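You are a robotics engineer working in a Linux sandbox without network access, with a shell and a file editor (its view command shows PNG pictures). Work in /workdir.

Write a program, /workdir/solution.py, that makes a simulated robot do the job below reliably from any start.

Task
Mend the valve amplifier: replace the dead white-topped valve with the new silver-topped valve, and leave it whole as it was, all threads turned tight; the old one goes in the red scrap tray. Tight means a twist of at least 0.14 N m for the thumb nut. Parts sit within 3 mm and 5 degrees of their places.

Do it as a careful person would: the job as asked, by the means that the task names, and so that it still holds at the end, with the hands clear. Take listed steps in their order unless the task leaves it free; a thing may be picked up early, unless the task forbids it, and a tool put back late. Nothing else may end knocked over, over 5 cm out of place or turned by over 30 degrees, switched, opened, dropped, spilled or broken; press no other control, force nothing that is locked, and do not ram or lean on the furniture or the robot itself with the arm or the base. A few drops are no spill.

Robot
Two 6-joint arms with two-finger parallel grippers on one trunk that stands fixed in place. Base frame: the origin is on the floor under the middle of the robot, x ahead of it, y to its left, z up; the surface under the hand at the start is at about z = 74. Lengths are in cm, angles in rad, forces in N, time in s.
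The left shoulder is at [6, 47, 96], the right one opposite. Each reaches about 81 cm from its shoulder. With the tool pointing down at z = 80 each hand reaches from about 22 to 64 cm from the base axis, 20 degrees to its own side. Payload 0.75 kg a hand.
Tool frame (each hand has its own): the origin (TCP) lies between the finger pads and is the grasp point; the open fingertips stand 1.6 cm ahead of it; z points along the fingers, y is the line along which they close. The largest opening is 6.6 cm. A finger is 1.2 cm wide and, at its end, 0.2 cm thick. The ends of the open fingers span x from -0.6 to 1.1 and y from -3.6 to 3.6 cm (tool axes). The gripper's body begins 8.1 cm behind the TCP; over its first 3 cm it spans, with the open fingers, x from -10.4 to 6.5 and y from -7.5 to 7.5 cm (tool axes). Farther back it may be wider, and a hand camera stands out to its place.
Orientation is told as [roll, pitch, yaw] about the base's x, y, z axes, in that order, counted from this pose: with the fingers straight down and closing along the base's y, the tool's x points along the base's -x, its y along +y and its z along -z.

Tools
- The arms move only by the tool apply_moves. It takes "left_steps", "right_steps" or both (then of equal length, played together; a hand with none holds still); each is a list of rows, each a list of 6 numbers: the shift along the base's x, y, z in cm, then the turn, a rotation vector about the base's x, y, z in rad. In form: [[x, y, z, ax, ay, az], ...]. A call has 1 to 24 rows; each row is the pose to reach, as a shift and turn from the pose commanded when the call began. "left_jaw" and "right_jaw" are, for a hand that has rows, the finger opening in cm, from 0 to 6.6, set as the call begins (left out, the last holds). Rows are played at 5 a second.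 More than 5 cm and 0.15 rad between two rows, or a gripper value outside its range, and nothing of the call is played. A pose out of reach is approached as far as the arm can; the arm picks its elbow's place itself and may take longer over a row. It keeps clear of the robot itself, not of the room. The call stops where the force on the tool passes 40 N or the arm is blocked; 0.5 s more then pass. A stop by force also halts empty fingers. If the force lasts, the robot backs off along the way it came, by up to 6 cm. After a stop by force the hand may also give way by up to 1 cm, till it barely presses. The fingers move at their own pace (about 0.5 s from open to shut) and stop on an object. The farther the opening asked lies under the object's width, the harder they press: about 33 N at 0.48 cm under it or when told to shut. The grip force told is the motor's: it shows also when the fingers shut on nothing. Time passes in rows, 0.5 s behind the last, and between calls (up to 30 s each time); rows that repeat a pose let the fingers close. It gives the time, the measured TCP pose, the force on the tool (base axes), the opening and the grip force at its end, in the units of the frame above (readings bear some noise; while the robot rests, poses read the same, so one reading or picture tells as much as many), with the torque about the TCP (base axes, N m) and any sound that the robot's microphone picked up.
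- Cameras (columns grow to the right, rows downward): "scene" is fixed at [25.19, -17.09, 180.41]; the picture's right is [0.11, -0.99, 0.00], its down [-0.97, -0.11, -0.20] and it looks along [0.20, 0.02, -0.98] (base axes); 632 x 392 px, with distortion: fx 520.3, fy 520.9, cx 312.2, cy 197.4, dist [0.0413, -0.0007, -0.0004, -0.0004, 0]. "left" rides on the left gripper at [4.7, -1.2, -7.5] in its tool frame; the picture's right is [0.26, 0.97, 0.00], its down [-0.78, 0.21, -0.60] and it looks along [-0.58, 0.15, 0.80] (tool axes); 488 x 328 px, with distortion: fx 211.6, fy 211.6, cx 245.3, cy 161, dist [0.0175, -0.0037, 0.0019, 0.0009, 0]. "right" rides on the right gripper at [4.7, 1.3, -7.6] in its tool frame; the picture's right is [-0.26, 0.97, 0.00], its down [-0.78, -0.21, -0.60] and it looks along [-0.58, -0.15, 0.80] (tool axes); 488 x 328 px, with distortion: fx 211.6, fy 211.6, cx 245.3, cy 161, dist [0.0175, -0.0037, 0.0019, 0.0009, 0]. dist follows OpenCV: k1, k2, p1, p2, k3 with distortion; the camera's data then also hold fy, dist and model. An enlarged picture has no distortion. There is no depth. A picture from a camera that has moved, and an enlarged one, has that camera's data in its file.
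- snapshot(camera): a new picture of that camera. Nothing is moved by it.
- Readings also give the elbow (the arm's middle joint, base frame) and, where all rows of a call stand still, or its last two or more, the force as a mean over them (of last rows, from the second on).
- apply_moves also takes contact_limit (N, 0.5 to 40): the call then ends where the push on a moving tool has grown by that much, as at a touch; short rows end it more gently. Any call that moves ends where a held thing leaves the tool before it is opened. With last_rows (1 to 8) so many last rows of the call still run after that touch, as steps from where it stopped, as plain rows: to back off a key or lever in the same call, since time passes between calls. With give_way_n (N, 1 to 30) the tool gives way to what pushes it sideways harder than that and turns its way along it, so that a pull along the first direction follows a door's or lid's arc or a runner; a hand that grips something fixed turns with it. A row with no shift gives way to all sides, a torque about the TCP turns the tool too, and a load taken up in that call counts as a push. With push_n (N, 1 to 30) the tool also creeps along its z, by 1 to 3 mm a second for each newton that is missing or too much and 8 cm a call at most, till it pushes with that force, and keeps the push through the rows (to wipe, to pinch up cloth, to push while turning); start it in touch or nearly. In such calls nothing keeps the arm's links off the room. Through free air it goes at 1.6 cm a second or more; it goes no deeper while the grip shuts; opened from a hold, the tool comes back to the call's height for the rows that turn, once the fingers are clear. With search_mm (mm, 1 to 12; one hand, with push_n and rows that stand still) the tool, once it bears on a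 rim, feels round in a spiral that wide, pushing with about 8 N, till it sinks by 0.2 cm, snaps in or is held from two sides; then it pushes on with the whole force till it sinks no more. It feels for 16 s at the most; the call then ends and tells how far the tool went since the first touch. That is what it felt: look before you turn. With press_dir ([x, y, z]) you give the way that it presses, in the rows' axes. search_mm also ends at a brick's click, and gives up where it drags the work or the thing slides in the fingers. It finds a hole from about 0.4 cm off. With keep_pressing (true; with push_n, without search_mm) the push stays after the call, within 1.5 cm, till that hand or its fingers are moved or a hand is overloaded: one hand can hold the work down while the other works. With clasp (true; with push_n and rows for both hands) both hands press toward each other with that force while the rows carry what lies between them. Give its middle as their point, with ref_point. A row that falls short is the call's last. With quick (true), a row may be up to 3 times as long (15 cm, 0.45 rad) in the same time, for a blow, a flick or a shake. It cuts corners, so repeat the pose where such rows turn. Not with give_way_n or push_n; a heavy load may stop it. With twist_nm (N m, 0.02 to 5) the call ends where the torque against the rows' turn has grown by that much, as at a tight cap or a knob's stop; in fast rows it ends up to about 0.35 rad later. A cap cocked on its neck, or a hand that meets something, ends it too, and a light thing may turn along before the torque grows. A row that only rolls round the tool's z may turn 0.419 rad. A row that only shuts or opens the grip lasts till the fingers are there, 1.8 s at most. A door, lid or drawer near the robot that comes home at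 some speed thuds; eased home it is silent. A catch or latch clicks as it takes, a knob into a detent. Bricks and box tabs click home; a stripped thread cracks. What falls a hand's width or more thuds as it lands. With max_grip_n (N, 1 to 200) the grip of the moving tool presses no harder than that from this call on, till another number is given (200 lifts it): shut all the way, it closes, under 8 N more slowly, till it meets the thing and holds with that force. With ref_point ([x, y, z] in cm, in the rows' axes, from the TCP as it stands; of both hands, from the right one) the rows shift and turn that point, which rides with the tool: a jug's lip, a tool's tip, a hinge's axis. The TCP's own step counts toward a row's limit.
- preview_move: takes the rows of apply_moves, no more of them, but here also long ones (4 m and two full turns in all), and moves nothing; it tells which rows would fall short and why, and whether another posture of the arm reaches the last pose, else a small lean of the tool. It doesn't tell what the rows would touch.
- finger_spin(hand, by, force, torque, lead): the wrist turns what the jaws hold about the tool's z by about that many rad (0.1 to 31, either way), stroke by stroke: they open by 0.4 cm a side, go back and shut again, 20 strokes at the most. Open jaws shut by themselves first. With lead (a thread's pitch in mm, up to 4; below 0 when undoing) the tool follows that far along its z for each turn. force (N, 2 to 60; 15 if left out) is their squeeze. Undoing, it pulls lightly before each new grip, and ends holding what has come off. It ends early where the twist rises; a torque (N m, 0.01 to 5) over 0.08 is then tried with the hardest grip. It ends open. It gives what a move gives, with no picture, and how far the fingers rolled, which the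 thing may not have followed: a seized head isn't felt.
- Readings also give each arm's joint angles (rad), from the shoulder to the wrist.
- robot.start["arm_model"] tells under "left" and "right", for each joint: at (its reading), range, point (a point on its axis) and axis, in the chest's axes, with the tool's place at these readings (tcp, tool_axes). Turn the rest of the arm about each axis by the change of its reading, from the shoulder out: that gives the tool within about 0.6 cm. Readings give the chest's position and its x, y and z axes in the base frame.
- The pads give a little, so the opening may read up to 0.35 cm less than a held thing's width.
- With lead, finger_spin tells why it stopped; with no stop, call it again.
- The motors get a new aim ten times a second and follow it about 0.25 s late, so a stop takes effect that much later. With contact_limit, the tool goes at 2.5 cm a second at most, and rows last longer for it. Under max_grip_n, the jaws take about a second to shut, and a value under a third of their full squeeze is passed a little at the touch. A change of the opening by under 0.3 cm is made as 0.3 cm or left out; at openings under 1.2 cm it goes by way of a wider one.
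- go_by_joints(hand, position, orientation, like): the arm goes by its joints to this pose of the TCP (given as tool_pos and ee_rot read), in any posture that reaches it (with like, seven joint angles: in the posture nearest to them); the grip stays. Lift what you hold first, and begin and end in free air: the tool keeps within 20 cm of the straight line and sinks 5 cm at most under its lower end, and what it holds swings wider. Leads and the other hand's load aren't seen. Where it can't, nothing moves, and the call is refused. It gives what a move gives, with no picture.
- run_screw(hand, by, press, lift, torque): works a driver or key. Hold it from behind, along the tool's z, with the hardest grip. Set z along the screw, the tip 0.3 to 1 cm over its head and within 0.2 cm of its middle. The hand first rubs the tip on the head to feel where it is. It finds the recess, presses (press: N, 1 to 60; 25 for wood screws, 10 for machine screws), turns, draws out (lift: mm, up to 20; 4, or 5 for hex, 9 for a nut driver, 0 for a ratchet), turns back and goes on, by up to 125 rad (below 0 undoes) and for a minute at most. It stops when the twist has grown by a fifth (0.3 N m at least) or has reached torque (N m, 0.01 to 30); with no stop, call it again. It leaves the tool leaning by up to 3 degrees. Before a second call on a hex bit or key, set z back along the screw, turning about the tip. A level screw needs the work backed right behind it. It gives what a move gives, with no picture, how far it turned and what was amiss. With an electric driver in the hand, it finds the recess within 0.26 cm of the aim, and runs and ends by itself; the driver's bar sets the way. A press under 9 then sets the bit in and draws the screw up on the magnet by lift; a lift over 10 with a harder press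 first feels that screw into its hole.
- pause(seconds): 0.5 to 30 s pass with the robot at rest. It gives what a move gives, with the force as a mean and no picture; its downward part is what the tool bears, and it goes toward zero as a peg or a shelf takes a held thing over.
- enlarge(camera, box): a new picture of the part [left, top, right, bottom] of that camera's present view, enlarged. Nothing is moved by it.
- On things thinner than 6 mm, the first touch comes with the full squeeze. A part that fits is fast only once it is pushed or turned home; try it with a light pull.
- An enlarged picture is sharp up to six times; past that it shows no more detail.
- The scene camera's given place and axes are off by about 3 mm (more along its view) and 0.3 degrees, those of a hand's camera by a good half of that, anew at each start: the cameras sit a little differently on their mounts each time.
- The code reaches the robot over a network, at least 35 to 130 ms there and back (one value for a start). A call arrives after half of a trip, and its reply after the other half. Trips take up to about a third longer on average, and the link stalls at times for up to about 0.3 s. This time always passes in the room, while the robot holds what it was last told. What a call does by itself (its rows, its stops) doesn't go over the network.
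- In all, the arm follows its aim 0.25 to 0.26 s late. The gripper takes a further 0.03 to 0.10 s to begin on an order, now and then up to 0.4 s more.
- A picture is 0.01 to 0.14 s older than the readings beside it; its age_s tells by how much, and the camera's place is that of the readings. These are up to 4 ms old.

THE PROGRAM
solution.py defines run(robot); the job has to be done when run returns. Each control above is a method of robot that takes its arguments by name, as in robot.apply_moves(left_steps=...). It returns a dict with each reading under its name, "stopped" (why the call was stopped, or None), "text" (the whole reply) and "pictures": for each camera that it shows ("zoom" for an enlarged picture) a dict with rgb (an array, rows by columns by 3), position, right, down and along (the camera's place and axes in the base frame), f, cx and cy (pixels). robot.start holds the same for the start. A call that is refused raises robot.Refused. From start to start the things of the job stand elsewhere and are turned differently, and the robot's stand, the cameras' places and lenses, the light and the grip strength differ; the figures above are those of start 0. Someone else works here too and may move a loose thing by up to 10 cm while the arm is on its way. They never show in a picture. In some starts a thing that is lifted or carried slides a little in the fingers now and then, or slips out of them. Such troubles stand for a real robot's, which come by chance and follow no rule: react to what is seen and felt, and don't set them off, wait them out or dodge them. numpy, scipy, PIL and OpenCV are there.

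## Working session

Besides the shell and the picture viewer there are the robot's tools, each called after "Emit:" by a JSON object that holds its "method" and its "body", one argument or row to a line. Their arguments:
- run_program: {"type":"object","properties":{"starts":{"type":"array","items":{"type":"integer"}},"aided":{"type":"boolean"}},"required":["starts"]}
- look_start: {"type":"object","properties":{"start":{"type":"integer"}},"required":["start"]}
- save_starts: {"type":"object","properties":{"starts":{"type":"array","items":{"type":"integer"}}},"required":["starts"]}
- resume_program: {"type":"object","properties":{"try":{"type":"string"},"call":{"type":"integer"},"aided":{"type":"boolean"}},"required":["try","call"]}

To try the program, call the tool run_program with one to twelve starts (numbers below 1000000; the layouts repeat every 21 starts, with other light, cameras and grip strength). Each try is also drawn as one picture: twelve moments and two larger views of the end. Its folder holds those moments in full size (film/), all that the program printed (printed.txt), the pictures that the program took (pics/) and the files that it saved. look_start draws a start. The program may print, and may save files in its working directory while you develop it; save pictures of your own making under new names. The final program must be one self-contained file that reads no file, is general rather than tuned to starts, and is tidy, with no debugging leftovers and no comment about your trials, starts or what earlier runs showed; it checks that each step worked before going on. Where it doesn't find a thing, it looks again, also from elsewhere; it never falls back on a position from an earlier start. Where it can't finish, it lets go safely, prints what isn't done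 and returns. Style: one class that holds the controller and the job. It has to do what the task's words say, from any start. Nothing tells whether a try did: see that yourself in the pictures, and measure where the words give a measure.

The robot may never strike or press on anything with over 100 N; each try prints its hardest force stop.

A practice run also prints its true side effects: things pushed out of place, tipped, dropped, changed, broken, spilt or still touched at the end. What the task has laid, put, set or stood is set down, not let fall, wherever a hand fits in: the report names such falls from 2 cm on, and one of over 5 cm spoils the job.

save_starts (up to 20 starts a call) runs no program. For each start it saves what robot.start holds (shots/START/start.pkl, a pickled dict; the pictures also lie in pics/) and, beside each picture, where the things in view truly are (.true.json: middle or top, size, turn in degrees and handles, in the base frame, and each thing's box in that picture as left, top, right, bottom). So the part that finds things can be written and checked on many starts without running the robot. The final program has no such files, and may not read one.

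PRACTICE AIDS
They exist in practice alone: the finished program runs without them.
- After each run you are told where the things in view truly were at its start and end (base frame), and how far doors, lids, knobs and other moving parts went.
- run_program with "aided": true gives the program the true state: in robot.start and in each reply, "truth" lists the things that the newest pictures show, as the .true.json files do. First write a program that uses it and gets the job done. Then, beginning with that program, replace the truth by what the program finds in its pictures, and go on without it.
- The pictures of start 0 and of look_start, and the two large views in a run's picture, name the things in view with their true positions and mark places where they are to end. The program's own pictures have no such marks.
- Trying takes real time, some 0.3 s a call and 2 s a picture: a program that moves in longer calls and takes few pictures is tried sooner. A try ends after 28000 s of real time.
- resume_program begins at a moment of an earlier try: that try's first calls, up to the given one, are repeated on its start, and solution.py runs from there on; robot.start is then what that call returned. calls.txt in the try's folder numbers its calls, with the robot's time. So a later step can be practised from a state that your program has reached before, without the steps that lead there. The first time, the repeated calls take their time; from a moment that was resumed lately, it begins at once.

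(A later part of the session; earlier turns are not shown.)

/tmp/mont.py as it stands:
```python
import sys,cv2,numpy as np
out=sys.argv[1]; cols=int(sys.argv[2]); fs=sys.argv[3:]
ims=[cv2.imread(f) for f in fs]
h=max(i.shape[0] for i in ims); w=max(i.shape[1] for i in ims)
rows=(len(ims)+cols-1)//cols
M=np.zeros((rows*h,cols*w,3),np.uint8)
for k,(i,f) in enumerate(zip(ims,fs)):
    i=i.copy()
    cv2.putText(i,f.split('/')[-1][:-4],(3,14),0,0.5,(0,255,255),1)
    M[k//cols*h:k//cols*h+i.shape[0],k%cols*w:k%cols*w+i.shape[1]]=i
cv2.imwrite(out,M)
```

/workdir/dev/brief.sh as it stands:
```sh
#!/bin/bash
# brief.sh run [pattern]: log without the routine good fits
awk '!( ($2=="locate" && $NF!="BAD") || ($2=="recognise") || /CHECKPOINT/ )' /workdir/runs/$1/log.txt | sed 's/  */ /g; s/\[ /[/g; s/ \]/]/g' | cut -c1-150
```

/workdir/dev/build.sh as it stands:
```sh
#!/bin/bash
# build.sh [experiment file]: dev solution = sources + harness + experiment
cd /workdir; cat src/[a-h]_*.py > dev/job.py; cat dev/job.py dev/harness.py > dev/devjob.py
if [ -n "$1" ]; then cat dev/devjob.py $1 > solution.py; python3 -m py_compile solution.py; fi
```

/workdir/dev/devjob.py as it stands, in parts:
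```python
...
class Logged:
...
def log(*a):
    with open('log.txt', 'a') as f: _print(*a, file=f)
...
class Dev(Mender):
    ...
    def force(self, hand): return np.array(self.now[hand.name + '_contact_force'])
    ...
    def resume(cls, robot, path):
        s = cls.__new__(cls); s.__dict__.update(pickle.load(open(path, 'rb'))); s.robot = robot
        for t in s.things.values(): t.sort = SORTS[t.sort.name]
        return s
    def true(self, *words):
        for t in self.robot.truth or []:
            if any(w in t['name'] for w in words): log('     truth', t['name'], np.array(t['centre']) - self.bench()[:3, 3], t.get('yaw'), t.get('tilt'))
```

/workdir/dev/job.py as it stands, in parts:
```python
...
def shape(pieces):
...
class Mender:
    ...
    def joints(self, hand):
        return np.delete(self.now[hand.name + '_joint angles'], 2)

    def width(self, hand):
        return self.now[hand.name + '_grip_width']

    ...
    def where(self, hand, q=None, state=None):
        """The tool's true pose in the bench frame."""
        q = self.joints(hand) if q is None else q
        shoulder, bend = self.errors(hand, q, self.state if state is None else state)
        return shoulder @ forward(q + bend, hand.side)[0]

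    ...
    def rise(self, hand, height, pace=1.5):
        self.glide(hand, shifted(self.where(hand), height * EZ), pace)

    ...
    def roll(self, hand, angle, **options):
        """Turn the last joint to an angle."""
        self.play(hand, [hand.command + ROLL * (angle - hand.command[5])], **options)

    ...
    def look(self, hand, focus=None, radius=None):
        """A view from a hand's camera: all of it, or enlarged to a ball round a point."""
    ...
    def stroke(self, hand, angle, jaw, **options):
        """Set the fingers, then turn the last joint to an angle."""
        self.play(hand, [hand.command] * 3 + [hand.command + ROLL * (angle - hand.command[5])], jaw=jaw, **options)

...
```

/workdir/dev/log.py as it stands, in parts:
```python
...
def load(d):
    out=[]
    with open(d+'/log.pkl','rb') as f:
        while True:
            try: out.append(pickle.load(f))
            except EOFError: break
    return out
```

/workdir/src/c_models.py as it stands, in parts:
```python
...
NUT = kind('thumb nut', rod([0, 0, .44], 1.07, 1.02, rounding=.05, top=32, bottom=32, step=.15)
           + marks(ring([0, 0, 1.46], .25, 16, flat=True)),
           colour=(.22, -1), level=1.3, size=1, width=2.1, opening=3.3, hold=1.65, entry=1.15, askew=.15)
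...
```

```bash
cd /workdir; dev/brief.sh 025_start16 | head -70; tail -5 runs/025_start16/calls.txt | cut -c1-300
```

```text
[719s c490] plan right nut 0.25 0.2s right [0.67 0.41 2.14 -0.02 0.58 -0.11] -> [0. -7.8 13.5] [0.73 0.65 1.14 -0.02 1.33 -0.06]
 v123 spot right nut 0.60 n72 [-12.14 -21.05 0.03] by [0. -0.03 0.03] [0.1 -0.1 -0.] 
 trim [-0.01 -0.16 -0.03] -> [-0.11 -0.12 -0.26] [-0.1 0.1 -0.] 4 calls
[731s c500] grasp right nut 2.06 [1.6 1.2 2.2]
 v125 inspect right nut 0.62 n92 [-0.2 -0. 0.17] [0. 0.7 -0.] 
 v127 inspect right nut 0.66 n92 [-0.18 -0. 0.16] [-0. 0.4 0.] 
 trim [0.03 -0.06 0.48] -> [0. 0.04 0.55] [0.1 0.1 0.] 5 calls
 v128 inspect right nut 0.67 n44 [-0.11 -0. 0.11] [-0. 0.1 0.] 
[751s c518] height right nut seen 0.62 joints [-0.08 0.08 0.54] force [-0.1 -1.2 1.3]
 truth thumb nut [-11.6 15.8 0.61] -142.0 0
 truth thumb nut [0.3 -8.1 14.61] 26.0 0
torque -0.021129948820092583 [3.2 1.9 2.4]
 v129 inspect right nut 0.77 n44 [-0.11 -0.01 0.08] [-0. 0.2 0.] 
[756s c520] height right nut seen 0.43 joints [-0.07 0.03 0.47] force [3.2 1.9 2.4]
 truth thumb nut [-11.6 15.8 0.61] -142.0 0
 truth thumb nut [0.3 -8.1 14.51] 55.0 0
 trim [-0.11 0.06 -0.33] -> [0.04 -0.02 0.1] [-0.1 -0.1 0.2] 2 calls
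stroke 2 torque -0.0015531729653891872 [4. 3.2 7.2] 2.06 -0.010999999999999677
 truth thumb nut [-11.6 15.8 0.61] -142.0 0
 truth thumb nut [0.3 -8.1 14.41] 86.0 0
 trim [-0.07 -0.13 -0.29] -> [-0.07 -0.13 -0.29] [-0.6 0.2 -0.4] 0 calls
stroke 3 torque 0.0001430160826841989 [-1.4 -1. 1.9] 2.1 -0.006999999999999673
 truth thumb nut [-11.6 15.8 0.61] -142.0 0
 truth thumb nut [0.3 -8.1 14.41] 117.0 0
 trim [-0.13 -0.17 -0.38] -> [-0.05 0.02 0.13] [-0.1 0.1 0.3] 2 calls
stroke 4 torque -0.01001333547441378 [-3.3 -5.5 2.5] 2.06 -0.006999999999999673
 truth thumb nut [-11.6 15.8 0.61] -142.0 0
 truth thumb nut [0.3 -8.1 14.31] 148.0 0
 trim [-0.08 -0.02 -0.2] -> [-0.08 -0.02 -0.2] [-0.2 0.3 -0.4] 0 calls
stroke 5 torque -0.05021775511273695 [1.1 -0.7 1.2] 2.08 -0.01200000000000001
 truth thumb nut [-11.6 15.8 0.61] -142.0 0
 truth thumb nut [0.3 -8.1 14.21] 179.0 0
 trim [-0.15 -0.07 -0.25] -> [-0.15 -0.07 -0.25] [-0.3 0.4 -0.5] 0 calls
stroke 6 torque -0.04072589276685132 [-5.8 -5.5 0.1] 2.1 -0.01200000000000001
 truth thumb nut [-11.6 15.8 0.61] -142.0 0
 truth thumb nut [0.3 -8.1 14.11] -150.0 0
 trim [-0.1 -0.03 -0.28] -> [-0.1 -0.03 -0.28] [-0.2 0.4 -0.2] 0 calls
 STOPPED: stopped in row 15 (right hand): the torque grew by the amount asked; the commanded pose is now the measured one ['time: 816.5', "right joint
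537 803.0 s apply_moves
538 807.8 s apply_moves
539 807.9 s enlarge
540 812.9 s apply_moves
541 816.5 s apply_moves
```

```bash
cd /workdir; grep CHECKPOINT runs/025_start16/log.txt; python3 - <<'E'
import pickle
f=open('runs/025_start16/log.pkl','rb'); L=[]
while True:
    try: L.append(pickle.load(f))
    except EOFError: break
n,name,k,r=L[-1]
print(r['text'])
print([x for x in r])
E
```

```text
[751s c518] CHECKPOINT a
[763s c523] CHECKPOINT b2
[773s c526] CHECKPOINT b3
[784s c531] CHECKPOINT b4
[793s c534] CHECKPOINT b5
[803s c537] CHECKPOINT b6
[813s c540] CHECKPOINT b7
time: 816.5
left_tool_pos: [26.84, 39.5, 104.44]
left_ee_rot: [-0.04, -0.024, -0.291]
left_contact_force: [-0.5, 0.1, 0.8]
left_torque: [-0.01, -0.02, -0.01]
left_grip_width: 6.59
left_gripper_force: 0.1
left_joint angles: [0.309, -0.473, 0.0, 2.077, 0.04, 1.511, 0.014]
left_elbow: [-1.98, 49.49, 125.4]
right_tool_pos: [45.49, -12.55, 89.39]
right_ee_rot: [-0.011, -0.016, -0.04]
right_contact_force: [-4.9, -3.0, 0.1]
right_torque: [0.15, -0.2, -0.08]
right_grip_width: 2.1
right_gripper_force: 33.4
right_joint angles: [0.724, 0.66, 0.0, 1.136, -0.017, 1.342, 0.768]
right_elbow: [23.28, -31.72, 116.11]
right joints allow a turn about the tool's z of: [2.269, -3.665]
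chest position: [-0.02, -0.0, 96.0]
chest axes: [[1.0, 0.0, 0.0001], [0.0, 1.0, 0.0001], [-0.0001, -0.0001, 1.0]]
stopped in row 15 (right hand): the torque grew by the amount asked; the commanded pose is now the measured one
['stopped', 'text', 'time', 'left_tool_pos', 'left_ee_rot', 'left_contact_force', 'left_torque', 'left_grip_width', 'left_gripper_force', 'left_joint angles', 'left_elbow', 'right_tool_pos', 'right_ee_rot', 'right_contact_force', 'right_torque', 'right_grip_width', 'right_gripper_force', 'right_joint angles', 'right_elbow', "right joints allow a turn about the tool's z of", 'chest position', 'chest axes', 'stopped in row 15 (right hand)', 'truth']
```

```bash
cd /workdir; cat > /tmp/exp.py <<'E'
STRICT = True
def run(robot):
    s = Dev.resume(Logged(robot), '/workdir/runs/025_start16/state_b7.pkl')
    hand = s.right
    tq = lambda: np.array(s.now[hand.name + '_torque']) @ s.where(hand)[:3, 2]
    s.stroke(hand, -.5, 0)
    for k in range(34):
        s.roll(hand, hand.command[5] + .07)
        log(f'{hand.command[5]:.2f} q {s.joints(hand)[5]:.3f} lag {hand.command[5]-s.joints(hand)[5]:.3f} torque {tq():.2f}', s.force(hand), s.width(hand))
        if k % 6 == 5: s.look(hand); s.true('thumb nut')
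        if tq() > .6: break
    s.stroke(hand, hand.command[5], NUT.opening)
    log(f'{hand.command[5]:.2f} q {s.joints(hand)[5]:.3f} lag {hand.command[5]-s.joints(hand)[5]:.3f} torque {tq():.2f}', s.force(hand), s.width(hand))
    s.rise(hand, 4)
E
dev/build.sh /tmp/exp.py
```

```text
(no output)
```

Emit:
{"method": "resume_program", "body": {
  "try": "025_start16",
  "call": 540,
  "aided": true
}}

```text
start 16: the program ran to its end; ended at 846 s after 42 calls; force stops 0; side effects: none; picture: runs/026_start16/film.png
truly, at the start (base frame, cm): valve cage middle [45.7, -5.0, 82.6], turned -90.0 degrees; silver-topped valve middle [45.7, -2.6, 81.1], turned -90.0 degrees; silver-topped valve middle [37.1, -33.7, 75.5], turned -41.0 degrees; thumb nut middle [45.7, 2.8, 88.2], turned -90.0 degrees; thumb nut middle [45.7, -12.8, 88.2], turned -90.0 degrees; dead white-topped valve middle [45.7, -7.4, 81.1], turned -90.0 degrees; amp scrap top [46.0, 18.2, 74.4], turned -90.0 degrees; amplifier chassis middle [48.0, -5.0, 81.3], turned -90.0 degrees; red scrap tray middle [46.0, 18.2, 75.4], turned -90.0 degrees
truly, at the end (base frame, cm): valve cage middle [45.7, -5.1, 82.6], turned -90.0 degrees; thumb nut middle [33.8, 11.1, 74.7], turned -142.0 degrees; thumb nut middle [45.7, -12.8, 88.2], turned -3.0 degrees; dead white-topped valve middle [45.8, 18.4, 75.9], turned 1.0 degrees; amp scrap top [45.6, 18.2, 74.4], turned -89.0 degrees; amplifier chassis middle [47.9, -5.0, 81.3], turned -90.0 degrees; amplifier leaflet middle [73.5, -18.2, 87.3], turned -100.0 degrees; red scrap tray middle [45.6, 18.2, 75.4], turned -89.0 degrees; pickup cover middle [51.5, 51.5, 74.9], turned -90.0 degrees; cream coil middle [47.5, 64.0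, 74.6], turned -86.0 degrees
```

```bash
cd /workdir; dev/brief.sh 026_start16 | grep -v "15.8" | head -70
```

```text
-0.43 q -0.447 lag 0.017 torque -0.04 [-1.2 -2.3 0.5] 2.06
-0.36 q -0.375 lag 0.015 torque -0.08 [-1.2 -2. 0.2] 2.06
-0.29 q -0.302 lag 0.012 torque -0.08 [-2. -1.1 -0.1] 2.06
-0.22 q -0.229 lag 0.009 torque -0.06 [1. 0.1 0.1] 2.06
-0.15 q -0.162 lag 0.012 torque -0.06 [1.1 -0.4 0.7] 2.06
-0.08 q -0.094 lag 0.014 torque -0.07 [0.3 0. -0.3] 2.06
 truth thumb nut [0.3 -8.1 14.11] 49.0 0
-0.01 q -0.023 lag 0.013 torque -0.07 [1.2 -0.4 -0.5] 2.06
0.06 q 0.051 lag 0.009 torque -0.07 [0.7 -0.1 0.5] 2.06
0.13 q 0.113 lag 0.017 torque -0.06 [1.2 0.7 0.1] 2.06
0.20 q 0.188 lag 0.012 torque -0.05 [-0.6 0.8 0.5] 2.06
0.27 q 0.251 lag 0.019 torque -0.08 [0.1 -0.4 0.8] 2.06
0.34 q 0.326 lag 0.014 torque -0.10 [0.8 -0.8 -0.7] 2.06
 truth thumb nut [0.3 -8.1 14.11] 25.0 0
0.41 q 0.393 lag 0.017 torque -0.13 [-0.1 0.2 -0.2] 2.06
0.48 q 0.461 lag 0.019 torque -0.16 [0.3 -1.2 0.1] 2.06
0.55 q 0.531 lag 0.019 torque -0.13 [4.2 3.1 1.1] 2.06
0.62 q 0.593 lag 0.027 torque -0.22 [-0.6 -1.9 0.] 2.06
0.69 q 0.656 lag 0.034 torque -0.24 [0. -1.2 -0.2] 2.06
0.76 q 0.726 lag 0.034 torque -0.28 [-0.4 -1.9 0.5] 2.06
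 truth thumb nut [0.3 -8.1 14.11] 3.0 0
0.83 q 0.798 lag 0.032 torque -0.31 [-0.2 -1.7 0.7] 2.05
0.90 q 0.869 lag 0.031 torque -0.25 [-3.3 -4.2 -0.4] 2.06
0.97 q 0.935 lag 0.035 torque -0.29 [-7.2 -6. -0.2] 2.08
1.04 q 1.004 lag 0.036 torque -0.30 [7.4 6. 6.6] 2.08
1.11 q 1.079 lag 0.031 torque -0.29 [-2.4 -2.4 -0.5] 2.06
1.18 q 1.150 lag 0.030 torque -0.12 [5.1 4.3 5.] 2.1
 truth thumb nut [0.3 -8.1 14.11] -2.0 0
1.25 q 1.220 lag 0.030 torque -0.27 [2.1 2.2 2.9] 2.06
1.32 q 1.300 lag 0.020 torque -0.18 [5.6 5.3 4.5] 2.03
1.39 q 1.375 lag 0.015 torque -0.08 [5.9 6.3 3.8] 2.02
1.46 q 1.440 lag 0.020 torque -0.16 [5.2 4.7 3.2] 2.0
1.53 q 1.517 lag 0.013 torque -0.09 [2. 4. 2.2] 1.95
1.60 q 1.580 lag 0.020 torque -0.18 [-5.8 -2.6 -0.4] 1.94
 truth thumb nut [0.3 -8.1 14.11] -3.0 0
1.67 q 1.653 lag 0.017 torque -0.18 [0.8 1.4 0.] 1.9
1.74 q 1.730 lag 0.010 torque -0.06 [1. 3.4 0.3] 1.81
1.81 q 1.785 lag 0.025 torque -0.20 [10.1 11.7 5.4] 1.58
1.88 q 1.866 lag 0.014 torque -0.13 [4.1 6.5 0.1] 1.41
1.88 q 1.864 lag 0.016 torque 0.01 [-6.4 -4.8 -0.9] 3.3
```

```bash
cd /workdir; grep -n "====\|spot" runs/022_start16/log.txt | cut -c1-110 | head -40; python3 - <<'E'
import pickle,glob
for d in sorted(glob.glob('runs/*/log.pkl')):
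    f=open(d,'rb'); m={'left':0,'right':0}
    while True:
        try: n,name,k,r=pickle.load(f)
        except Exception: break
        for h in m: m[h]=max(m[h],r.get(h+'_gripper_force',0))
    print(d[5:17],m,end='; ')
E
```

```text
1:[167s c98] ==== 3 undo the left nut
4:  v30 spot left nut 0.55 n69 [ 0.01  7.79 13.57] by [ 0.01 -0.01  0.07] [-0. -0.  0.] 
23:  v34 spot left nut 0.53 n70 [-12.09  15.89   0.08] by [-0.09 -0.11  0.08] [-0.2  0.2  0. ] 
25:[302s c160] ==== 4 lift the cage off
28:  v36 spot cage 0.82 n100 [-0.02  0.01  3.79] by [-0.02  0.01 -0.01] [ 0.1  0.  -0.1] 
40:  v41 spot cage 0.83 n125 [-16.61   2.79   0.16] by [ 0.   -0.13  0.16] [0.  0.  0.1] 
47:  v44 spot cage 0.80 n126 [-17.15   1.99   0.06] by [-0.15 -0.01  0.06] [0.1 0.  0.3] 
49:[356s c203] ==== 5 pull the right cap
52:  v46 spot right cap 0.73 n51 [-0.   -5.6  11.32] by [-0. -0.  0.] [-0.   0.1 -0. ] 
60:  v49 spot right cap 0.61 n59 [-16.96 -18.14  -0.1 ] by [ 0.04 -0.14 -0.1 ] [ 0.1 -0.1  0. ] 
62:[381s c223] ==== 6 pull the left cap
65:  v51 spot left cap 0.66 n35 [-0.   5.6 11.3] by [-0.   -0.   -0.02] [ 0.  0. -0.] 
73:  v54 spot left cap 0.53 n44 [-17.09 -23.08  -0.12] by [-0.09 -0.08 -0.12] [ 0.1 -0.1 -0. ] 
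75:[409s c240] ==== 7 lift the retainer off
78:  v56 spot retainer 0.81 n171 [ 0.    0.01 11.04] by [0.   0.01 0.02] [-0.  0.  0.] 
85:  v59 spot retainer 0.72 n174 [-12.1  -33.05  -0.1 ] by [-0.1  -0.05 -0.1 ] [ 0.4  0.1 -0.2] 
87:[440s c263] ==== 8 put the dead valve in the tray
90:  v61 spot right valve 0.58 n92 [-0.03 -2.41  4.51] by [-0.03 -0.01  0.31] [-0.   0.1 -0. ] 
97:  v64 spot right valve 0.63 n91 [-11.     7.69  19.54] by [0.13 0.65 0.54] [-0.9  0.9 -0.4] 
102:  v65 spot tray 0.70 n64 [ 0.36 23.33 -0.12] by [ 0.13  0.01 -0.12] [0.1 0.  1.2] 
108:  v68 spot right valve 0.68 n107 [ 0.54 25.89  1.82] by [ 0.22 -0.29  0.04] [-0.3 -0.   0.2] 
110:[500s c301] ==== 9 plug the new valve in
113:  v70 spot new valve 0.54 n88 [ -0.12 -22.06   2.34] by [ 0.05  0.01 -0.03] [ 0.  -0.3  0. ] 
006_start0/l {'left': 0.2, 'right': 0.2}; 007_start14/ {'left': 26.2, 'right': 25.3}; 007_start15/ {'left': 25.7, 'right': 25.7}; 007_start6/l {'left': 25.7, 'right': 25.5}; 007_start8/l {'left': 25.9, 'right': 25.9}; 008_start0/l {'left': 0.2, 'right': 0.2}; 008_start7/l {'left': 0.2, 'right': 0.2}; 009_start13/ {'left': 0.2, 'right': 24.5}; 010_start13/ {'left': 0.2, 'right': 32.6}; 011_start13/ {'left': 0.2, 'right': 32.8}; 012_start13/ {'left': 0.1, 'right': 32.1}; 013_start13/ {'left': 0.2, 'right': 32.7}; 014_start13/ {'left': 0.1, 'right': 32.2}; 015_start13/ {'left': 0.2, 'right': 32.3}; 016_start0/l {'left': 0.1, 'right': 0.2}; 016_start12/ {'left': 0.1, 'right': 0.1}; 016_start13/ {'left': 0.1, 'right': 0.2}; 016_start6/l {'left': 0.2, 'right': 0.2}; 017_start13/ {'left': 0.2, 'right': 0.2}; 017_start16/ {'left': 0.1, 'right': 33.1}; 018_start13/ {'left': 0.3, 'right': 33.0}; 018_start16/ {'left': 0.2, 'right': 33.5}; 019_start16/ {'left': 0.2, 'right': 33.6}; 020_start16/ {'left':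 0.3, 'right': 0.1}; 021_start16/ {'left': 33.4, 'right': 0.2}; 022_start16/ {'left': 33.7, 'right': 34.0}; 023_start16/ {'left': 0.3, 'right': 33.8}; 024_start16/ {'left': 0.3, 'right': 33.9}; 025_start16/ {'left': 0.3, 'right': 33.6}; 026_start16/ {'left': 0.2, 'right': 33.6}; 
```

```bash
cd /workdir/runs/022_start16; python3 /tmp/mont.py /tmp/m.png 2 v055.png v056.png v060.png v061.png; cd /workdir; ls shots | head -30; ls shots/0 shots/0/pics
```

```text
0
1
10
11
12
13
14
15
16
17
18
19
2
3
4
5
6
7
8
9
shots/0:
pics
start.pkl

shots/0/pics:
000_left.json
000_left.png
000_left.true.json
000_right.json
000_right.png
000_right.true.json
000_scene.json
000_scene.png
000_scene.true.json
```

View /tmp/m.png

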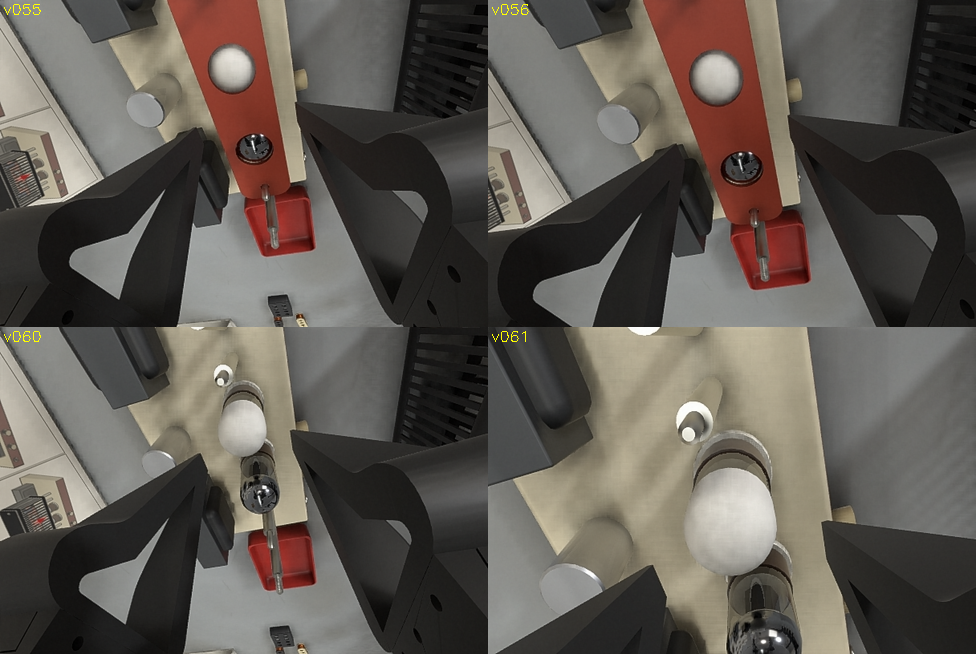

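```bash
cd /workdir; python3 - <<'E'
import json
for s in (0,1,12):
    t=json.load(open(f'shots/{s}/pics/000_scene.true.json'))
    for x in (t if isinstance(t,list) else t.get('things',t)):
        if any(w in x['name'] for w in ('valve','block','easel','leaflet')): print(s,{k:v for k,v in x.items() if k not in('box',)})
E
python3 - <<'E'
import cv2
im=cv2.imread('/workdir/shots/0/pics/000_right.png'); im2=cv2.imread('/workdir/shots/0/pics/000_scene.png')
import numpy as np
a=cv2.resize(im,None,fx=1.6,fy=1.6); b=cv2.resize(im2,None,fx=a.shape[0]/im2.shape[0],fy=a.shape[0]/im2.shape[0])
cv2.imwrite('/tmp/m.png',np.hstack([a,b[:a.shape[0]]]))
E
```

```text
0 {'name': 'valve cage', 'centre': [45.7, -15.0, 82.6], 'size': [18.0, 5.6, 9.8], 'yaw': -90.0, 'tilt': 0, 'foot_top_z': [77.7, 87.5]}
0 {'name': 'silver-topped valve', 'centre': [45.7, -12.6, 81.1], 'size': [3.0, 3.0, 8.5], 'yaw': -90.0, 'tilt': 0, 'foot_top_z': [76.8, 85.4]}
0 {'name': 'silver-topped valve', 'centre': [46.0, -29.9, 75.5], 'size': [3.0, 3.0, 8.5], 'yaw': 88.0, 'tilt': 91, 'foot_top_z': [73.6, 77.3]}
0 {'name': 'dead white-topped valve', 'centre': [45.7, -17.4, 81.1], 'size': [3.0, 3.0, 8.5], 'yaw': -90.0, 'tilt': 0, 'foot_top_z': [76.8, 85.4]}
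1 {'name': 'valve cage', 'centre': [45.7, -10.0, 82.6], 'size': [18.0, 5.6, 9.8], 'yaw': -90.0, 'tilt': 0, 'foot_top_z': [77.7, 87.5]}
1 {'name': 'silver-topped valve', 'centre': [45.7, -7.6, 81.1], 'size': [3.0, 3.0, 8.5], 'yaw': -90.0, 'tilt': 0, 'foot_top_z': [76.8, 85.4]}
1 {'name': 'silver-topped valve', 'centre': [33.6, -22.6, 75.5], 'size': [3.0, 3.0, 8.5], 'yaw': -119.0, 'tilt': 91, 'foot_top_z': [73.9, 77.1]}
1 {'name': 'dead white-topped valve', 'centre': [45.7, -12.4, 81.1], 'size': [3.0, 3.0, 8.5], 'yaw': -90.0, 'tilt': 0, 'foot_top_z': [76.8, 85.4]}
12 {'name': 'valve cage', 'centre': [45.7, -5.0, 82.6], 'size': [18.0, 5.6, 9.8], 'yaw': -90.0, 'tilt': 0, 'foot_top_z': [77.7, 87.5]}
12 {'name': 'silver-topped valve', 'centre': [45.7, -2.6, 81.1], 'size': [3.0, 3.0, 8.5], 'yaw': -90.0, 'tilt': 0, 'foot_top_z': [76.8, 85.4]}
12 {'name': 'silver-topped valve', 'centre': [32.3, 1.4, 75.5], 'size': [3.0, 3.0, 8.5], 'yaw': -62.0, 'tilt': 91, 'foot_top_z': [73.9, 77.1]}
12 {'name': 'dead white-topped valve', 'centre': [45.7, -7.4, 81.1], 'size': [3.0, 3.0, 8.5], 'yaw': -90.0, 'tilt': 0, 'foot_top_z': [76.8, 85.4]}
```

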